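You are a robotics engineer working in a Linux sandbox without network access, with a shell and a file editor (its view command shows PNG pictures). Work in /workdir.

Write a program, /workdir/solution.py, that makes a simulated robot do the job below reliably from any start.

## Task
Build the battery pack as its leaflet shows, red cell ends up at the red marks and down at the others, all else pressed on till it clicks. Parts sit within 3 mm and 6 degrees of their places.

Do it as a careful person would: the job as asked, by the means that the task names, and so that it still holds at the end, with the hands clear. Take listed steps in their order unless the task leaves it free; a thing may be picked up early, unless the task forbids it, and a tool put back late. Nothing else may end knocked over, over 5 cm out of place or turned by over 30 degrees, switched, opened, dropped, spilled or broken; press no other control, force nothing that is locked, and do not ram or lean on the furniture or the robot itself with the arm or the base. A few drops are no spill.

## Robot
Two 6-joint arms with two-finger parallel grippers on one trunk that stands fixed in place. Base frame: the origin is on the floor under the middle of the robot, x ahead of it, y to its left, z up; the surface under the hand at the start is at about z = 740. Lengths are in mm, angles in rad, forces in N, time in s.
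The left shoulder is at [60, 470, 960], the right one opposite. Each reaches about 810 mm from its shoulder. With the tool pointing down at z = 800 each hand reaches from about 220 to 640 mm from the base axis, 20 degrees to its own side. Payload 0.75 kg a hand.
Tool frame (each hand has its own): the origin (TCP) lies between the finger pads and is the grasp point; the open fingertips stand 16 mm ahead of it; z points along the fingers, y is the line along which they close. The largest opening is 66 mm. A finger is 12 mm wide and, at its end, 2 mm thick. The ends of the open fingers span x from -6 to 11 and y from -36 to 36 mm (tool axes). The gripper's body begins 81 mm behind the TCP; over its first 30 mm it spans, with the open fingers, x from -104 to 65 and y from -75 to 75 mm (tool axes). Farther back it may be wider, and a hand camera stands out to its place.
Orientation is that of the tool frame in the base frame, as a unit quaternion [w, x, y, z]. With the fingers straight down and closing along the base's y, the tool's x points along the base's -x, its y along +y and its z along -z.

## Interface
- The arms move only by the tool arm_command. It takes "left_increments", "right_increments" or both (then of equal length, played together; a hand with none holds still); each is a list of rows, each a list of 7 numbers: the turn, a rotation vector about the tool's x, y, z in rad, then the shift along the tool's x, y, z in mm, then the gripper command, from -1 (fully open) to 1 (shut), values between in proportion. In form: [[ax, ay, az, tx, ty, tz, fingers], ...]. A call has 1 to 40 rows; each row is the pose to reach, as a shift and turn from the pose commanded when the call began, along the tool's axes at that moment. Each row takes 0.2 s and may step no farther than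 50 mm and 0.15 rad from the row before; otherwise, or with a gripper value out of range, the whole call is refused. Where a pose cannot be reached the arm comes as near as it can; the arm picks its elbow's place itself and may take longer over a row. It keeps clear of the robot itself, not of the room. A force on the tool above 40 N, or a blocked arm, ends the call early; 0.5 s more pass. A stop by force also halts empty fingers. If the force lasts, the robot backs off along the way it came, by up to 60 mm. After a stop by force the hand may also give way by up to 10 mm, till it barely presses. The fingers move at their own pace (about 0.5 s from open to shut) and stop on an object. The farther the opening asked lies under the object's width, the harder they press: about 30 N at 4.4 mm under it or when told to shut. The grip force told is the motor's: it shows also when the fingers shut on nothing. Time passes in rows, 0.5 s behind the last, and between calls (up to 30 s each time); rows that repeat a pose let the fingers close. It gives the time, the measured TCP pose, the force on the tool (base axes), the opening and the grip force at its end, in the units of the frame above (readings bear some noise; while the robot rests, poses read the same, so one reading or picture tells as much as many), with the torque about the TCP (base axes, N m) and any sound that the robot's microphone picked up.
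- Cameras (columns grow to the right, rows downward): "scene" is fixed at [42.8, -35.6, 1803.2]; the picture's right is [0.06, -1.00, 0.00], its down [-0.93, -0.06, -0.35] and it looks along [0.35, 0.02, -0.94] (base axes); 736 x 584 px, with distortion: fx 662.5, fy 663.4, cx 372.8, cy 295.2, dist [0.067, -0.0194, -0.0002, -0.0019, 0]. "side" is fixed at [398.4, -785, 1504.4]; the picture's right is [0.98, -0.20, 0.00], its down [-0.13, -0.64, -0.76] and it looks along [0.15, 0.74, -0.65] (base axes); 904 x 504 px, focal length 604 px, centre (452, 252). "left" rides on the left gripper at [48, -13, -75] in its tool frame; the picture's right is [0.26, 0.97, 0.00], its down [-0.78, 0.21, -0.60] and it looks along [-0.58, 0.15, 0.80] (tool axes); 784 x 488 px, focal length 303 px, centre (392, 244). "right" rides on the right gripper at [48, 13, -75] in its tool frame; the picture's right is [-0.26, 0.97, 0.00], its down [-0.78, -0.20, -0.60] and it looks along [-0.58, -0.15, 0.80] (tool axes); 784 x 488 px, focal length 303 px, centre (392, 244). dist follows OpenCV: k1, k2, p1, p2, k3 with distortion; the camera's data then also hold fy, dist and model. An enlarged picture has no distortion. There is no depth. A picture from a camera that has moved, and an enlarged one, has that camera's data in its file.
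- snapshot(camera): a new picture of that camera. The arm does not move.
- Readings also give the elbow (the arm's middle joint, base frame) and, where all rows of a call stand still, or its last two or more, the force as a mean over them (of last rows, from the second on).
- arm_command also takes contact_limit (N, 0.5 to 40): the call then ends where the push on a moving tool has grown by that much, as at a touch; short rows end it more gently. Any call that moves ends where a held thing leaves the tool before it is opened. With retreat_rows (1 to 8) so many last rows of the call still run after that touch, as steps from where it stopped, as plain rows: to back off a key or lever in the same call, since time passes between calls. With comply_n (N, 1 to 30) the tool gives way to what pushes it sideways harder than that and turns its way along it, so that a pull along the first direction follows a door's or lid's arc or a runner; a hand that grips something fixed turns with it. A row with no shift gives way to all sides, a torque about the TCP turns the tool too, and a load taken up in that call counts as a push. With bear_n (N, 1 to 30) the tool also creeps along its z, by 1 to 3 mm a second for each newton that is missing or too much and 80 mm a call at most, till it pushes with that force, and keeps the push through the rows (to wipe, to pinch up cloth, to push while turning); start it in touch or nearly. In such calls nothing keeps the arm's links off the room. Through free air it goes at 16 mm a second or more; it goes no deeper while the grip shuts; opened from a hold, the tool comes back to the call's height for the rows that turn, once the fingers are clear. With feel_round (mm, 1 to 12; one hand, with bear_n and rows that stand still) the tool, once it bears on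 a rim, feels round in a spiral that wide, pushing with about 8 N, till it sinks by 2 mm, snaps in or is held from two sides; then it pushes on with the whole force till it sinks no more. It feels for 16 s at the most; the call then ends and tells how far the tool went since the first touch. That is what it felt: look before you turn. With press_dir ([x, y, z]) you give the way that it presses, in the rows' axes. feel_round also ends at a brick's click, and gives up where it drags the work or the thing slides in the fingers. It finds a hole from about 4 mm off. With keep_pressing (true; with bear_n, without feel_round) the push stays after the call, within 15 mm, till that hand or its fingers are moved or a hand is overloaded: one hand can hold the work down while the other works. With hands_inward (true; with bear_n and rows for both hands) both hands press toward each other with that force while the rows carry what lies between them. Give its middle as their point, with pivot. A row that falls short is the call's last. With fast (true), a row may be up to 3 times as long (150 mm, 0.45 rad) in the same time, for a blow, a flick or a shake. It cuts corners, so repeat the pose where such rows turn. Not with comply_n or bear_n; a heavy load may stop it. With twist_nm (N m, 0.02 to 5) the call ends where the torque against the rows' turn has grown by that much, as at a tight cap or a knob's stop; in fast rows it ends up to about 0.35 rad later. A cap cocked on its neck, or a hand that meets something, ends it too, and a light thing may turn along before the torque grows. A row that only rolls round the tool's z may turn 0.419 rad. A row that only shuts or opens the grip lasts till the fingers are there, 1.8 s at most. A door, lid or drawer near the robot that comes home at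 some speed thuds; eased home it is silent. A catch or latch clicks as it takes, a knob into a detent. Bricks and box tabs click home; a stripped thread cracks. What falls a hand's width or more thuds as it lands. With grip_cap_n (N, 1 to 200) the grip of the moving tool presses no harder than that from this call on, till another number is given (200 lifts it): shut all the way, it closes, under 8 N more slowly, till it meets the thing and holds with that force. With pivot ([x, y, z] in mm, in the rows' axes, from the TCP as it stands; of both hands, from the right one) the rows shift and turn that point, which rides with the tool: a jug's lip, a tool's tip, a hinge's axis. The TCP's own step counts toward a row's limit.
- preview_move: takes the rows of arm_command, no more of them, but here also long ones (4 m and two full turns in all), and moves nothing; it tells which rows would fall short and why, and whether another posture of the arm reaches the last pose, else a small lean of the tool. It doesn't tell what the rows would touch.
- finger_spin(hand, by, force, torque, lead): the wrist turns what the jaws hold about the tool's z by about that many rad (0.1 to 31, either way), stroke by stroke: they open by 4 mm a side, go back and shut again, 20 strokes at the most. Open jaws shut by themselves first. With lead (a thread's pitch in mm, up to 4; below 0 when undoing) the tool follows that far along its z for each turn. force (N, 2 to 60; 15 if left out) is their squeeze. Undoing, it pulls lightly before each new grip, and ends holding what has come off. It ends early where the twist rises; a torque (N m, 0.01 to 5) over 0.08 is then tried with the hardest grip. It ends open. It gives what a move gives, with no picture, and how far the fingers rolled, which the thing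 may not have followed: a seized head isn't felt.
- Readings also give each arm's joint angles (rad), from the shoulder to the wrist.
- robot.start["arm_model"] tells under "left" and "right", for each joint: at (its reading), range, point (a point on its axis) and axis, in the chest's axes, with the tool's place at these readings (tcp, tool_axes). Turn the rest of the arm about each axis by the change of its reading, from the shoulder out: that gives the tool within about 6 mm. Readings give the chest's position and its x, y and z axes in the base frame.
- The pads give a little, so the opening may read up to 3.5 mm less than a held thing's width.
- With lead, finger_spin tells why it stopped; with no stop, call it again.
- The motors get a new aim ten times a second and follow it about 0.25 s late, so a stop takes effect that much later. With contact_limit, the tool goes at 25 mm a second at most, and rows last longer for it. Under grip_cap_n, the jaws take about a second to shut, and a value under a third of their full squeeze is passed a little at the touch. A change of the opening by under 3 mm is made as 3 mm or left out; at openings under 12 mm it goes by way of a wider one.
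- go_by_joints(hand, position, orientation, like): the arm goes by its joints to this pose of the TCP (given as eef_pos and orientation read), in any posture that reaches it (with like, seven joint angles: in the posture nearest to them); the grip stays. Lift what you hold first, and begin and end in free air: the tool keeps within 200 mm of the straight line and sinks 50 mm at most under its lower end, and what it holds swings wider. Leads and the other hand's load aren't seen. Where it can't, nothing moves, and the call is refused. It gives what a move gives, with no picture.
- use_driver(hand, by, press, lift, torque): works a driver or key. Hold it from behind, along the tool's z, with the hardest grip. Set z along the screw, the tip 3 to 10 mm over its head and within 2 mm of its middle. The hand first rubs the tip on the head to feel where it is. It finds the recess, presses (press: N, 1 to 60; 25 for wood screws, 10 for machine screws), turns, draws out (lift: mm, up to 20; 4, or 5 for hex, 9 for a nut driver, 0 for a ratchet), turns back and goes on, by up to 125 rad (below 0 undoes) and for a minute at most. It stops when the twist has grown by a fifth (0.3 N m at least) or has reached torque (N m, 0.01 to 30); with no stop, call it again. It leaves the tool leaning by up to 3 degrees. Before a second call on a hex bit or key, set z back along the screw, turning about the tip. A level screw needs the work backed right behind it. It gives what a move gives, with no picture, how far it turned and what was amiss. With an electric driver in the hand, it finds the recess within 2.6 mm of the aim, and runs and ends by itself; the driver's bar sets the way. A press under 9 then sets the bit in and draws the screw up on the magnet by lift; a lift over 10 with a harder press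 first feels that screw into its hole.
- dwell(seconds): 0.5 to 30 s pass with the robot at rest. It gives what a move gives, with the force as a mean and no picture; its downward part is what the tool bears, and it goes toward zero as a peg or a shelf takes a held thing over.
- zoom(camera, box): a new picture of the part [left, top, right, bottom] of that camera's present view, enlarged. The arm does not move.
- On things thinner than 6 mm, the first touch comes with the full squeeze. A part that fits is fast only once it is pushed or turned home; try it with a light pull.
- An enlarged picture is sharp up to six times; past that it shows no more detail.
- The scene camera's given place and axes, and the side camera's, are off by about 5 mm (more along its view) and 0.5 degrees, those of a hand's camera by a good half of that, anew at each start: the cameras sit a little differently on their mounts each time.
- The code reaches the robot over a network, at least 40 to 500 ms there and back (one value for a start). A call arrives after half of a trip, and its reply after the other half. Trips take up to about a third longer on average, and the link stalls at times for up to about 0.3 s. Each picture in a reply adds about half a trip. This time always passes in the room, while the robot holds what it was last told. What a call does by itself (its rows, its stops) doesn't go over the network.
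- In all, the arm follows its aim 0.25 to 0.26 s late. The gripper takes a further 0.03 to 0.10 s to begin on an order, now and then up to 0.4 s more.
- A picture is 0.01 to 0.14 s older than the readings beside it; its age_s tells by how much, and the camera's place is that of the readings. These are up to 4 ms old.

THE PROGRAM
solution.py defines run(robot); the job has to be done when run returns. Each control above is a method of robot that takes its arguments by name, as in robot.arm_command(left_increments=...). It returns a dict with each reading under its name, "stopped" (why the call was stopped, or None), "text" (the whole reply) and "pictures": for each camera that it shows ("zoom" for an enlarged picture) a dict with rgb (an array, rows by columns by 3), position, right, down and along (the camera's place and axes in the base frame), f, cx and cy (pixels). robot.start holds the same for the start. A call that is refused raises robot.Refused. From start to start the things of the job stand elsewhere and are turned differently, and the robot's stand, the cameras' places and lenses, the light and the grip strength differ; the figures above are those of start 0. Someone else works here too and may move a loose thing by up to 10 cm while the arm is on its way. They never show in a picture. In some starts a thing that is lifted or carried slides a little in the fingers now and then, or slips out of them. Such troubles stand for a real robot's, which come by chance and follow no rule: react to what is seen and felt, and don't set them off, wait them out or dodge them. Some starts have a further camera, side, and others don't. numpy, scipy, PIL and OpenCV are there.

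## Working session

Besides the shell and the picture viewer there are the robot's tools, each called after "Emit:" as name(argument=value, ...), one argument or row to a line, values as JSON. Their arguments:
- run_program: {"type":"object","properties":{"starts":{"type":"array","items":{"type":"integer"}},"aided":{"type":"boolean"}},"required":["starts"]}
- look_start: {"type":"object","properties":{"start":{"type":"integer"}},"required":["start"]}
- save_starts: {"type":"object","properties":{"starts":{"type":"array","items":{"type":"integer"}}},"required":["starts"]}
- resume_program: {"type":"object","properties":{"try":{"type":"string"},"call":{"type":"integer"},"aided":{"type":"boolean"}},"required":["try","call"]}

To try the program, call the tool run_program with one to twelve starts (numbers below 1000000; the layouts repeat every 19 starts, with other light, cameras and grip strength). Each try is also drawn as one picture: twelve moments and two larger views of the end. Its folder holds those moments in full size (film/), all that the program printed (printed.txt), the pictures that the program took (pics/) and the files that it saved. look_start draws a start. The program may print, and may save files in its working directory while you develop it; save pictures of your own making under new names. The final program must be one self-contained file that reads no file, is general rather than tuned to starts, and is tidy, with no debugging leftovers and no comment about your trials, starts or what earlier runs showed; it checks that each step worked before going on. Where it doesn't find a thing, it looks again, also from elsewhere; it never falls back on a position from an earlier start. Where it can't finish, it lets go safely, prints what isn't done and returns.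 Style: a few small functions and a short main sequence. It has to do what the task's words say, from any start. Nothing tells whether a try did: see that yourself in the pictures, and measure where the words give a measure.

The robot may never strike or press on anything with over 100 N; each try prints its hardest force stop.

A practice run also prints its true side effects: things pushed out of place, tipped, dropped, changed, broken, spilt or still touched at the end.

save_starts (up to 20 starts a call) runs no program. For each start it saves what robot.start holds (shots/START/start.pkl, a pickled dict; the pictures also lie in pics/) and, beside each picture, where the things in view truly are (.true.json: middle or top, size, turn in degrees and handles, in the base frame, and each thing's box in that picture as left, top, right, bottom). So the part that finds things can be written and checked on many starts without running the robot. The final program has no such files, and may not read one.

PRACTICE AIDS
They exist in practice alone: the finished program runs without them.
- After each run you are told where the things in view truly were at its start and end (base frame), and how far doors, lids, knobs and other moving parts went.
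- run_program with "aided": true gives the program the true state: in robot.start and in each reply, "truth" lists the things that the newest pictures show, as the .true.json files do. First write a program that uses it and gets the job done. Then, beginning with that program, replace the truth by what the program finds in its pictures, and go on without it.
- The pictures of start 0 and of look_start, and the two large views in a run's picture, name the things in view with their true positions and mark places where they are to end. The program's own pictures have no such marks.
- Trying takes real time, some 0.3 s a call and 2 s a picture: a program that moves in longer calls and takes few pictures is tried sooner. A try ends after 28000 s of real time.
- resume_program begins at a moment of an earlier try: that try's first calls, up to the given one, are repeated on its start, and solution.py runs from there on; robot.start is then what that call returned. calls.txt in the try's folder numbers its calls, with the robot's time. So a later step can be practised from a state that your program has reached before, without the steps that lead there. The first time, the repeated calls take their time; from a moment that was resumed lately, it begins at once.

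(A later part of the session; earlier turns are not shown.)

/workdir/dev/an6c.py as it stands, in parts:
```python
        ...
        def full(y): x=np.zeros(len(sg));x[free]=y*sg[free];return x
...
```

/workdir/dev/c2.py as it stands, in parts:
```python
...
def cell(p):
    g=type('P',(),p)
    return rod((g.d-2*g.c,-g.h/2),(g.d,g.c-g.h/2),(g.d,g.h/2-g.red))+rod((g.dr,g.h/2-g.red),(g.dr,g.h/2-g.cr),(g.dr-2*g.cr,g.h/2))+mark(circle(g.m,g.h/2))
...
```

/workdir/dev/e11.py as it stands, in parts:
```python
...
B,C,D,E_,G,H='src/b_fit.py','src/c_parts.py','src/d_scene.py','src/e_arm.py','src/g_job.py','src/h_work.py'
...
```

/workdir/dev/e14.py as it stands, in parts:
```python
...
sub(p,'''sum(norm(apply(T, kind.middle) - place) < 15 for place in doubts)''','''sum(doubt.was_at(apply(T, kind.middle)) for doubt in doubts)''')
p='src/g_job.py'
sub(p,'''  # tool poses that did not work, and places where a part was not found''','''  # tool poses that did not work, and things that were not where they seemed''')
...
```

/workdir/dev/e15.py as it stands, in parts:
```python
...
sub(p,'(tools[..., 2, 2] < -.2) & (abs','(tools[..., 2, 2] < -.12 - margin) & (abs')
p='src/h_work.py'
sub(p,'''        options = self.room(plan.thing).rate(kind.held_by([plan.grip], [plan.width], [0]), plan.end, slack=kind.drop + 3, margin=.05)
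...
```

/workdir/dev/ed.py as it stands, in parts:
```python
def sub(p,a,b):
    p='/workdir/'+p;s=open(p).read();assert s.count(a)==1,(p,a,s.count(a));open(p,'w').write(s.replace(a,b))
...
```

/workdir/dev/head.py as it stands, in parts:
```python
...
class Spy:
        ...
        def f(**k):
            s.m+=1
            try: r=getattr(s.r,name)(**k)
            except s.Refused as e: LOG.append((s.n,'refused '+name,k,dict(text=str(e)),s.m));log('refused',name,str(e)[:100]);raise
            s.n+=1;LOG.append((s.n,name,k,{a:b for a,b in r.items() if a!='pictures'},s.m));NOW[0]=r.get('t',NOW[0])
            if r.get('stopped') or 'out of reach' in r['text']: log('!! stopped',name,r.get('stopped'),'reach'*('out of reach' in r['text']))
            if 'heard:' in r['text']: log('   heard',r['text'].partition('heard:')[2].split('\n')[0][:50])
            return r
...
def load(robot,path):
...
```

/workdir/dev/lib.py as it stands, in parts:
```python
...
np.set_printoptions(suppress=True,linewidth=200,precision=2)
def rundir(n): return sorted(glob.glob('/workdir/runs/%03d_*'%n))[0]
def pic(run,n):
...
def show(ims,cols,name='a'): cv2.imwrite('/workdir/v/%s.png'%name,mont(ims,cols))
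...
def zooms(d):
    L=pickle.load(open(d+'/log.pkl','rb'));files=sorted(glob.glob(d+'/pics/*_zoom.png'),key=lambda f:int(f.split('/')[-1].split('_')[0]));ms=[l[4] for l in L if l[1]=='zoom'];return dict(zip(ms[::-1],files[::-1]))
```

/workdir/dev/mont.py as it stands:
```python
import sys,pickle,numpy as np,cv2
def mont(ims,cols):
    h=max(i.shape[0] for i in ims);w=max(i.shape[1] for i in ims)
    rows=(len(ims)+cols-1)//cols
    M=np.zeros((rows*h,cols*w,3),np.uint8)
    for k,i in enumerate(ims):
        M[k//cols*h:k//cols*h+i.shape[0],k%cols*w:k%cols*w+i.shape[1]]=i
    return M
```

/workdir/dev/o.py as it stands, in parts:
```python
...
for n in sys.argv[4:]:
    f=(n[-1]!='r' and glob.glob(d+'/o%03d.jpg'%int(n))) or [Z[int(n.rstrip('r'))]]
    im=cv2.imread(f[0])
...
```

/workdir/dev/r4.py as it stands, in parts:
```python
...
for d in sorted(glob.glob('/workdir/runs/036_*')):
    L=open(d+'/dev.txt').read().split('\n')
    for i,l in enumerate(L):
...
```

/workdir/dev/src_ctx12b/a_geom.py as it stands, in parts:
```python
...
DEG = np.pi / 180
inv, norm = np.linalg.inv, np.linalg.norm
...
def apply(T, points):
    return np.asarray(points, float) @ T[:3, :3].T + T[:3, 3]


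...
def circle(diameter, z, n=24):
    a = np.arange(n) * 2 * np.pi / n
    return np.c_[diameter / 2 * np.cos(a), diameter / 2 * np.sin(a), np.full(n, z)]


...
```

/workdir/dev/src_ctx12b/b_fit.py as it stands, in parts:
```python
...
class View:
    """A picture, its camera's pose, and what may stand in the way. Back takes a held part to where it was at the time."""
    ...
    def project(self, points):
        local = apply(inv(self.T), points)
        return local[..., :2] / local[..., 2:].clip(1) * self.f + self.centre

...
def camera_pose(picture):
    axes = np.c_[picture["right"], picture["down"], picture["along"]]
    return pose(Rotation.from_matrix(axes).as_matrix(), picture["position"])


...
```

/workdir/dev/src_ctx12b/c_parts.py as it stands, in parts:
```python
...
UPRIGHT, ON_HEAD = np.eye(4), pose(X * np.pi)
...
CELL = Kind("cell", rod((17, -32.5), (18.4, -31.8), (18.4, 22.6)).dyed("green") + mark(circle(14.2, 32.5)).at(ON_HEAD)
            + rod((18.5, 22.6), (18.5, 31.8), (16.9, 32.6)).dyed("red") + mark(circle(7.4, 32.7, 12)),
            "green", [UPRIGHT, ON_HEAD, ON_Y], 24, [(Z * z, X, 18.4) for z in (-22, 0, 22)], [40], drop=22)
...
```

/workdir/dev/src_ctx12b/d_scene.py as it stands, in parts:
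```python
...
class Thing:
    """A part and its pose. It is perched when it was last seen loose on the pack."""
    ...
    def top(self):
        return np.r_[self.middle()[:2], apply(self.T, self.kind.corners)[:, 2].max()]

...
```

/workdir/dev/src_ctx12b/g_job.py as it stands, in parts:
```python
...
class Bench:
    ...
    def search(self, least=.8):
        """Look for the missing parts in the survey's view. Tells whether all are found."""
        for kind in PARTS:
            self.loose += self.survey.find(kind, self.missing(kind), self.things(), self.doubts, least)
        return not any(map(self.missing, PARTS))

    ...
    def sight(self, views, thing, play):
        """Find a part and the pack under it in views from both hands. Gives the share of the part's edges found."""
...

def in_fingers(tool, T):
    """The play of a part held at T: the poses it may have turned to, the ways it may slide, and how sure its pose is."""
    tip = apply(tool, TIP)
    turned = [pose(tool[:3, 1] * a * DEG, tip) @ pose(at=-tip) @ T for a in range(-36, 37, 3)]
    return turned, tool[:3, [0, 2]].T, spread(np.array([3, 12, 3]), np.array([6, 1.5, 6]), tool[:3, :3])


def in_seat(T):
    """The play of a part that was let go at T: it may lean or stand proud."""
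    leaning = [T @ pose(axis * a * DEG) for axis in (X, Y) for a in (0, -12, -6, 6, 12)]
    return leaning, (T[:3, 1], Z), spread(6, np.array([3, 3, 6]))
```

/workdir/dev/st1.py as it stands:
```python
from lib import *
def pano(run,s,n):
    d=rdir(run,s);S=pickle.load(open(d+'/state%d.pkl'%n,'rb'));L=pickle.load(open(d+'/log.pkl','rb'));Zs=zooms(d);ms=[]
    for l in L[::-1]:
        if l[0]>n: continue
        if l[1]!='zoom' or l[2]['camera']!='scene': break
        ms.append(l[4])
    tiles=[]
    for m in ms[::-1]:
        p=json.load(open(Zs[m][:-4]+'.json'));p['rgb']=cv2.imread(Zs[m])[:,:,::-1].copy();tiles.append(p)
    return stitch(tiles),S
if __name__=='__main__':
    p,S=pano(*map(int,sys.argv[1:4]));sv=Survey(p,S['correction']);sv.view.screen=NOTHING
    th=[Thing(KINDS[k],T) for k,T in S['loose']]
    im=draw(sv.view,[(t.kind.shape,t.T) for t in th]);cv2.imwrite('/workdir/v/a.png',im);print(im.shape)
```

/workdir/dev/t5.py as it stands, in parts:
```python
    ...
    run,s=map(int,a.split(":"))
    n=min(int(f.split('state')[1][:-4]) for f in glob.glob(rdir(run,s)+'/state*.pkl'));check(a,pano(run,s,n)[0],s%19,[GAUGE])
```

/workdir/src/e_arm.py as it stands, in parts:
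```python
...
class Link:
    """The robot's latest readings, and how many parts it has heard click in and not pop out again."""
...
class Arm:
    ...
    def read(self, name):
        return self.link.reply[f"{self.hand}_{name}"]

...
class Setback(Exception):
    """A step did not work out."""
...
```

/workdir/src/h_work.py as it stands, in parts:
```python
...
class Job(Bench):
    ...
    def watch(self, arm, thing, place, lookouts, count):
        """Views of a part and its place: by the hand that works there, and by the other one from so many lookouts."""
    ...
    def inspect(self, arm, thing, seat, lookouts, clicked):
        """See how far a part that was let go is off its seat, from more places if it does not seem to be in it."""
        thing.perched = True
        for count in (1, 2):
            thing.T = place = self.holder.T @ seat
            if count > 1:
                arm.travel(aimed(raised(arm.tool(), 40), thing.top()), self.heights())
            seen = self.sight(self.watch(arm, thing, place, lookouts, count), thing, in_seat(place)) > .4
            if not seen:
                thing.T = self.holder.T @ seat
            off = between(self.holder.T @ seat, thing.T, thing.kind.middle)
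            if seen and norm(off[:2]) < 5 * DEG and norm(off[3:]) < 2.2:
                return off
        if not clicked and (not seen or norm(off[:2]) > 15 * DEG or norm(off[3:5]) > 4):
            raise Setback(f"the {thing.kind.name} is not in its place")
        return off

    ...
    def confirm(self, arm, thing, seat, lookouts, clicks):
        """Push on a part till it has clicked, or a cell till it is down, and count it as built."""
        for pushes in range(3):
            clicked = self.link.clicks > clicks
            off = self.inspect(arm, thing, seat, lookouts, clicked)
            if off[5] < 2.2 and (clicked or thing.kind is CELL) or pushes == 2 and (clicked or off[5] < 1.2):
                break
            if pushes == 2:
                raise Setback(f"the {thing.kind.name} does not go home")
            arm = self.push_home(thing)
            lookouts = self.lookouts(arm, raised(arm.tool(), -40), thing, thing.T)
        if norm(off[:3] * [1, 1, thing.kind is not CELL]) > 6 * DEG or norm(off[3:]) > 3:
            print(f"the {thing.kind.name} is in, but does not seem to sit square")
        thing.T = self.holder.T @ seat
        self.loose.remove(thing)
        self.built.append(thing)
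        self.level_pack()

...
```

```bash
cd /workdir/runs && stat -c '%y %n' 036_*/film.png 036_start119/state100.pkl | cut -c12-19,36- | sort; cd ../dev; cat > h1.py <<'E'
from lib import *
from st1 import pano
ims=[];seen=set()
for d in sorted(glob.glob('/workdir/runs/03[3-6]_*'))[::-1]:
    run=int(d.split('/')[-1][:3]);s=int(d.split('start')[1])
    fs=glob.glob(d+'/state*.pkl')
    if s%19 in seen or not fs: continue
    seen.add(s%19);p,S=pano(run,s,min(int(f.split('state')[1][:-4]) for f in fs))
    v=View(p,S['correction']@camera_pose(p));g=np.dstack(np.meshgrid(np.arange(-72,72,.5),np.arange(34,-34,-.5))+(np.full((136,288),44.7),)) if isinstance(np.meshgrid([0],[0]),tuple) else np.dstack(np.meshgrid(np.arange(-72,72,.5),np.arange(34,-34,-.5))+[np.full((136,288),44.7)])
    im=cv2.remap(v.rgb,v.project(apply(S['holder'],g)).astype(np.float32),None,cv2.INTER_LINEAR)[:,:,::-1].copy();im=(255*(im/255)**.7).astype(np.uint8);cv2.putText(im,'L%d'%(s%19),(2,12),0,.45,(0,255,255),1);ims.append((s%19,im))
show([im for _,im in sorted(ims,key=lambda x:x[0])],4)
E
OMP_NUM_THREADS=1 timeout 500 python h1.py
```

```text
00:00:00 036_start119/film.png
00:00:00 036_start133/film.png
00:00:00 036_start135/film.png
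00:00:00 036_start136/film.png
00:00:00 036_start137/film.png
00:00:00 036_start138/film.png
00:00:00 036_start139/film.png
00:00:00 036_start141/film.png
00:00:00 036_start142/film.png
00:00:00 036_start146/film.png
00:00:00 036_start148/film.png
00:00:00 036_start150/film.pngstat: cannot statx '036_start119/state100.pkl': No such file or directory
```

View /workdir/v/a.png

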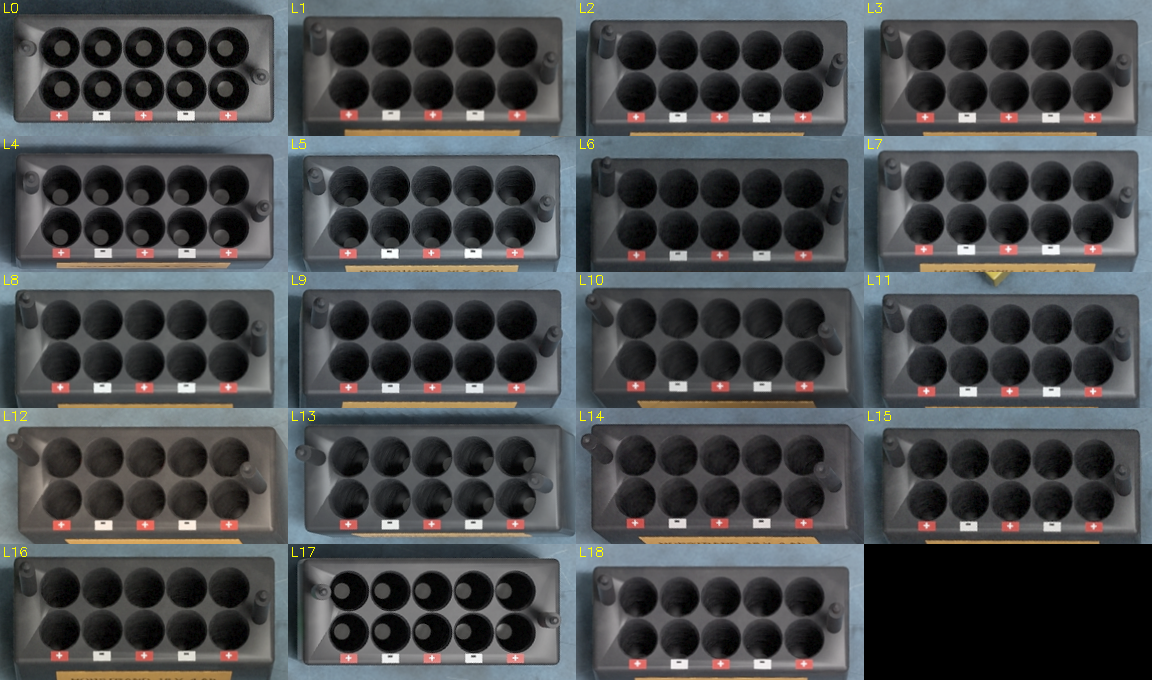

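```bash
cd /workdir/dev && cat > h2.py <<'E'
from lib import *
import re
ims=[]
for d in sorted(glob.glob('/workdir/runs/%03d_*'%int(sys.argv[1]))):
    L=open(d+'/dev.txt').read().split('\n');i=[k for k,l in enumerate(L) if 'BUILT 10 ' in l][0]
    m=int(re.search(r'\[([\d, ]+)\]$',[x for x in L[i:] if ' sight ' in x][0]).group(1).split(',')[1])
    im=cv2.imread(zooms(d)[m]);im=(255*(im/255)**.7).astype(np.uint8);im=cv2.resize(im,None,fx=.45,fy=.45,interpolation=cv2.INTER_AREA);cv2.putText(im,d.split('start')[1],(2,14),0,.5,(0,255,255),1);ims.append(im)
show(ims,4)
E
OMP_NUM_THREADS=1 timeout 500 python h2.py 36
```

```text
(no output)
```

View /workdir/v/a.png

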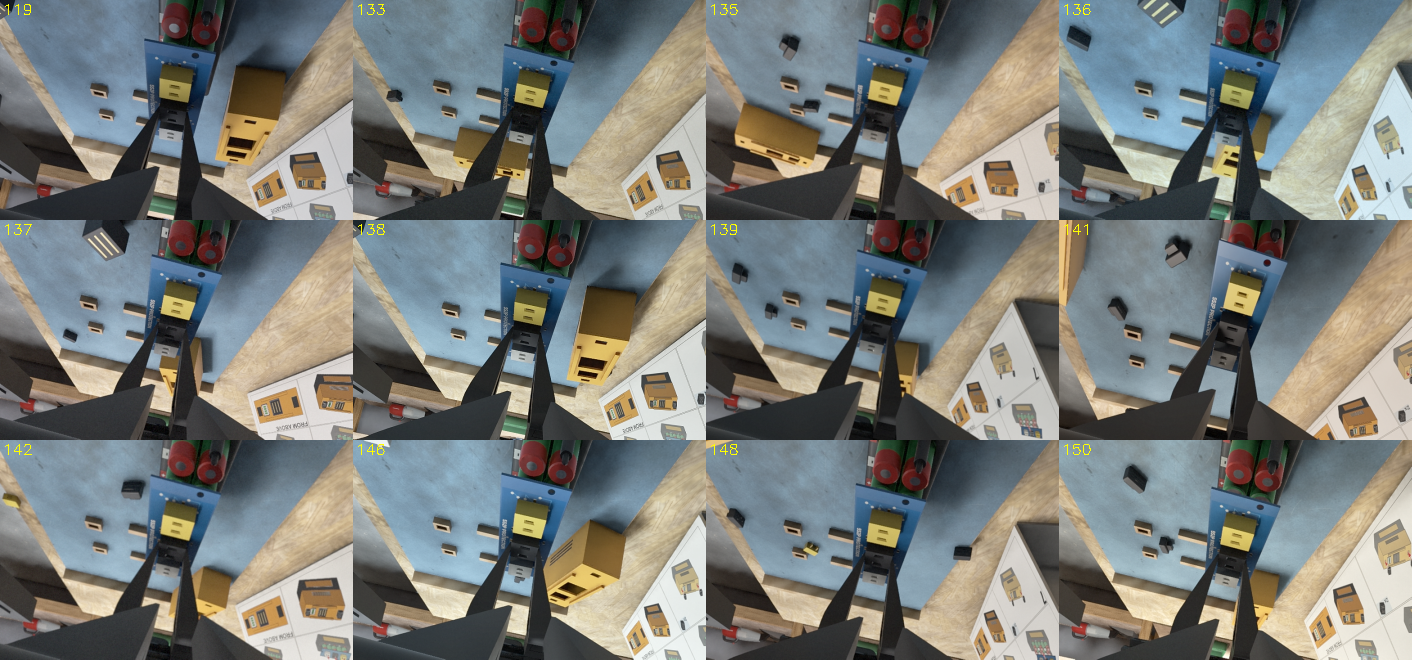

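```bash
cd /workdir/dev && cat > h2.py <<'E'
from lib import *
import re
ims=[]
for d in sorted(sum((glob.glob('/workdir/runs/%03d_*'%int(a)) for a in sys.argv[1:]),[])):
    L=open(d+'/dev.txt').read().split('\n');i=[k for k,l in enumerate(L) if 'BUILT 10 ' in l][0]
    m=int(re.search(r'\[([\d, ]+)\]$',[x for x in L[i:] if ' sight ' in x][0]).group(1).split(',')[1])
    im=cv2.imread(d+'/o%03d.jpg'%m);im=cv2.resize(im,None,fx=.36,fy=.36,interpolation=cv2.INTER_AREA);cv2.putText(im,d.split('start')[1],(2,24),0,.5,(0,255,255),1);ims.append(im)
show(ims,5)
E
OMP_NUM_THREADS=1 timeout 500 python h2.py 35 36
```

```text
(no output)
```

View /workdir/v/a.png

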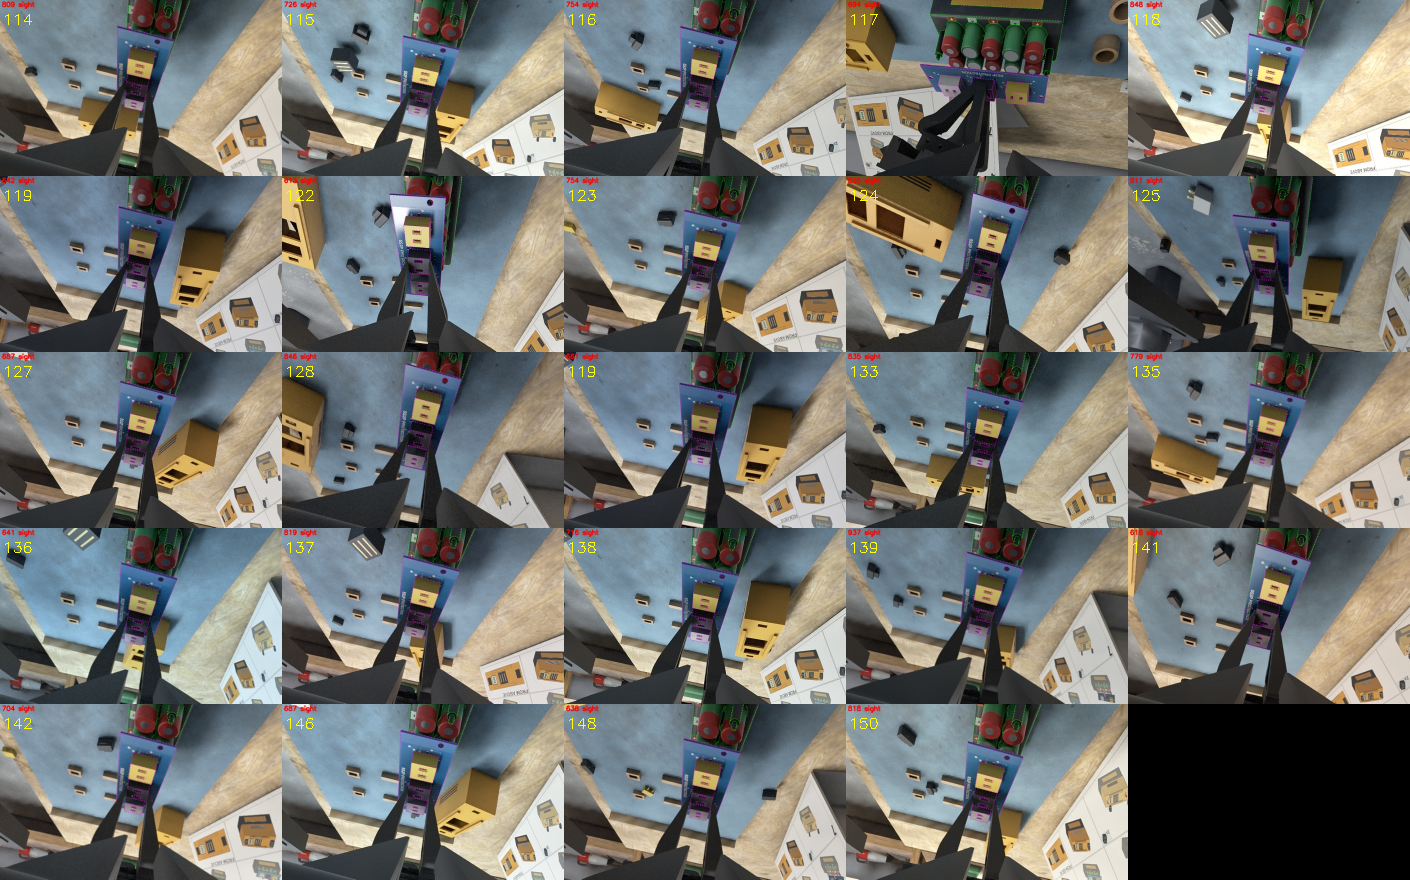

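```bash
cd /workdir/dev && cat > h2.py <<'E'
from lib import *
import re
ims=[]
for d in sorted(sum((glob.glob('/workdir/runs/%03d_*'%int(a)) for a in sys.argv[1:]),[])):
    L=open(d+'/dev.txt').read().split('\n');i=[k for k,l in enumerate(L) if 'BUILT 10 ' in l][0]
    m=int(re.search(r'\[([\d, ]+)\]$',[x for x in L[:i] if ' sight ' in x][-1]).group(1).split(',')[-1])
    im=cv2.imread(zooms(d)[m]);im=(255*(im/255)**.7).astype(np.uint8);im=cv2.resize(im,None,fx=.36,fy=.36,interpolation=cv2.INTER_AREA);cv2.putText(im,d.split('start')[1],(2,24),0,.5,(0,255,255),1);ims.append(im)
show(ims,5)
E
OMP_NUM_THREADS=1 timeout 500 python h2.py 35 36
```

```text
(no output)
```

View /workdir/v/a.png

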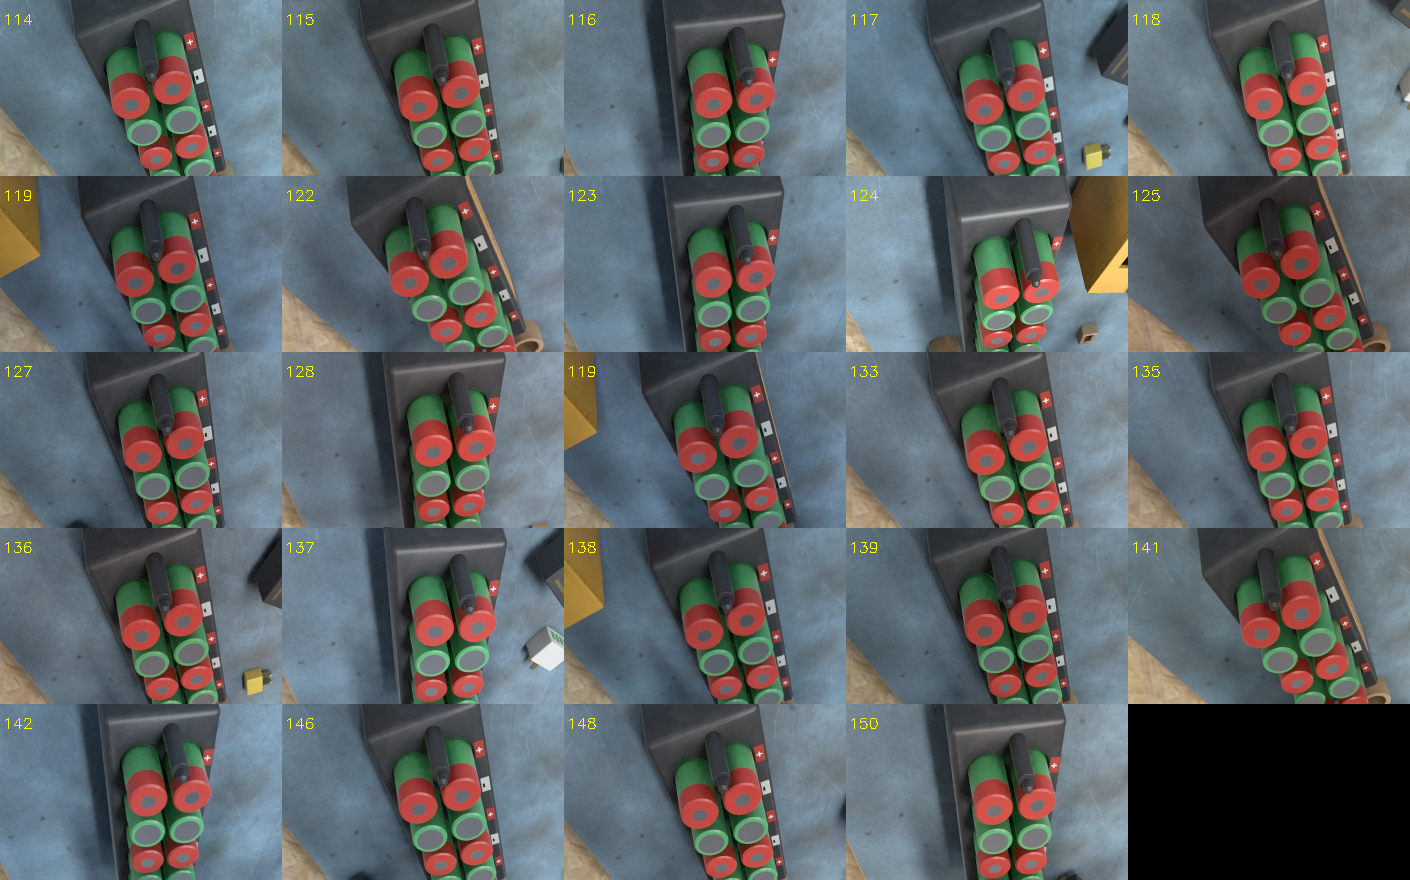

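```bash
cd /workdir/dev && cat > h3.py <<'E'
from lib import *
import re
def redness(view,top):
    uv=np.float32(view.project(circle(12,0)+top))[None];r,g,_=cv2.remap(view.rgb,uv,None,cv2.INTER_LINEAR)[0].T.astype(float)
    return np.mean(r>1.5*g+5)
R={0:[],1:[]}
for d in sorted(sum((glob.glob('/workdir/runs/%03d_*'%int(a)) for a in sys.argv[1:]),[])):
    try: L=open(d+'/dev.txt').read().split('\n');Zs=zooms(d)
    except Exception: continue
    for i,l in enumerate(L):
        if 'BUILT' in l and 'cell' in l:
            m=int(re.search(r'\[([\d, ]+)\]$',[x for x in L[:i] if ' sight ' in x][-1]).group(1).split(',')[0]);G=pickle.load(open(d+'/sight%d.pkl'%m,'rb'));T=G['after'][0];sh=[]
            for (k,_),C in zip(G['views'],G['after'][2]):
                p=json.load(open(Zs[k][:-4]+'.json'));p['rgb']=cv2.imread(Zs[k])[:,:,::-1].copy();sh.append(redness(View(p,C),Thing(CELL,T).top()))
            up=int(T[2,2]>0);R[up].append((max(sh),sh[-1],sh[0]))
            if (max(sh)>.4)!=up: print(d[-12:],l,up,sh)
for k,v in R.items(): print('red up' if k else 'red down',len(v),np.percentile(v,[0,1,10,50,90,99,100],axis=0).T)
E
OMP_NUM_THREADS=1 timeout 570 python h3.py 32 33 34 35 36
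```

```text
red down 183 [[0. 0. 0. 0. 0. 0. 0.]
 [0. 0. 0. 0. 0. 0. 0.]
 [0. 0. 0. 0. 0. 0. 0.]]
red up 276 [[0.92 1.   1.   1.   1.   1.   1.  ]
 [0.92 1.   1.   1.   1.   1.   1.  ]
 [0.   0.   0.62 1.   1.   1.   1.  ]]
```

```bash
cd /workdir/dev && cat > e16.py <<'E'
from ed import *
p='src/h_work.py'
sub(p,'''            seen = self.sight(self.watch(arm, thing, place, lookouts, count), thing, in_seat(place)) > .4
''','''            views = self.watch(arm, thing, place, lookouts, count)
            seen = self.sight(views, thing, in_seat(place)) > .4
''')
sub(p,'''            if seen and norm(off[:2]) < 5 * DEG and norm(off[3:]) < 2.2:
''','''            if seen and norm(off[:2]) < 5 * DEG and norm(off[3:]) < 2.2:
                if thing.kind is CELL and any(red_on_top(view, thing) for view in views) != (seat[2, 2] > 0):
                    thing.T = thing.T @ ON_HEAD
                    raise Setback("the cell is the wrong way up")
''')
p='src/g_job.py'
sub(p,'''def in_fingers(tool, T):''','''def red_on_top(view, cell):
    """Whether a view shows an upright cell's top as red."""
    ring = np.float32(view.project(cell.top() + circle(12, 0)))
    red, green, _ = cv2.remap(view.rgb, ring[None], None, cv2.INTER_LINEAR)[0].T
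    return np.mean(red > 1.5 * green + 5) > .4


def in_fingers(tool, T):''')
E
python e16.py; cd ../runs/036_start137; head -5 calls.txt; grep -n -i -E "snap\b|pop|heard" calls.txt | head -5; sed -n 1268,1274p calls.txt | cut -c1-200; cat printed.txt | head; ls film pics | head -30
```

```text
1 2.0 s go_by_joints
2 3.5 s dwell
3 5.5 s arm_command
4 8.1 s go_by_joints
5 9.6 s dwell
1268 2144.3 s arm_command
1269 2145.6 s arm_command
1270 2146.8 s arm_command
1271 2148.4 s arm_command
1272 2150.2 s arm_command
1273 2151.6 s arm_command
1274 2153.4 s arm_command
film:
00_0s.png
01_46s.png
02_119s.png
03_203s.png
04_319s.png
05_490s.png
06_751s.png
07_927s.png
08_1146s.png
09_1413s.png
10_1932s.png
11_2182s.png

pics:
000_left.json
000_left.png
000_right.json
000_right.png
000_scene.json
000_scene.png
000_side.json
000_side.png
009_scene.json
009_scene.png
010_zoom.json
010_zoom.png
011_zoom.json
011_zoom.png
012_zoom.json
```

```bash
cd /workdir/dev && cat > e17.py <<'E'
from ed import *
p='src/h_work.py'
sub(p,'''            print(f"the {thing.kind.name} is in, but does not seem to sit square")
''','''            print(f"the {thing.kind.name} is in, but does not seem to sit square")
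        if thing.kind is not CELL and not clicked:
            print(f"the {thing.kind.name} is down, but has not clicked")
''')
E
python e17.py && cd .. && bash mk.sh x0
```

```text
(no output)
```

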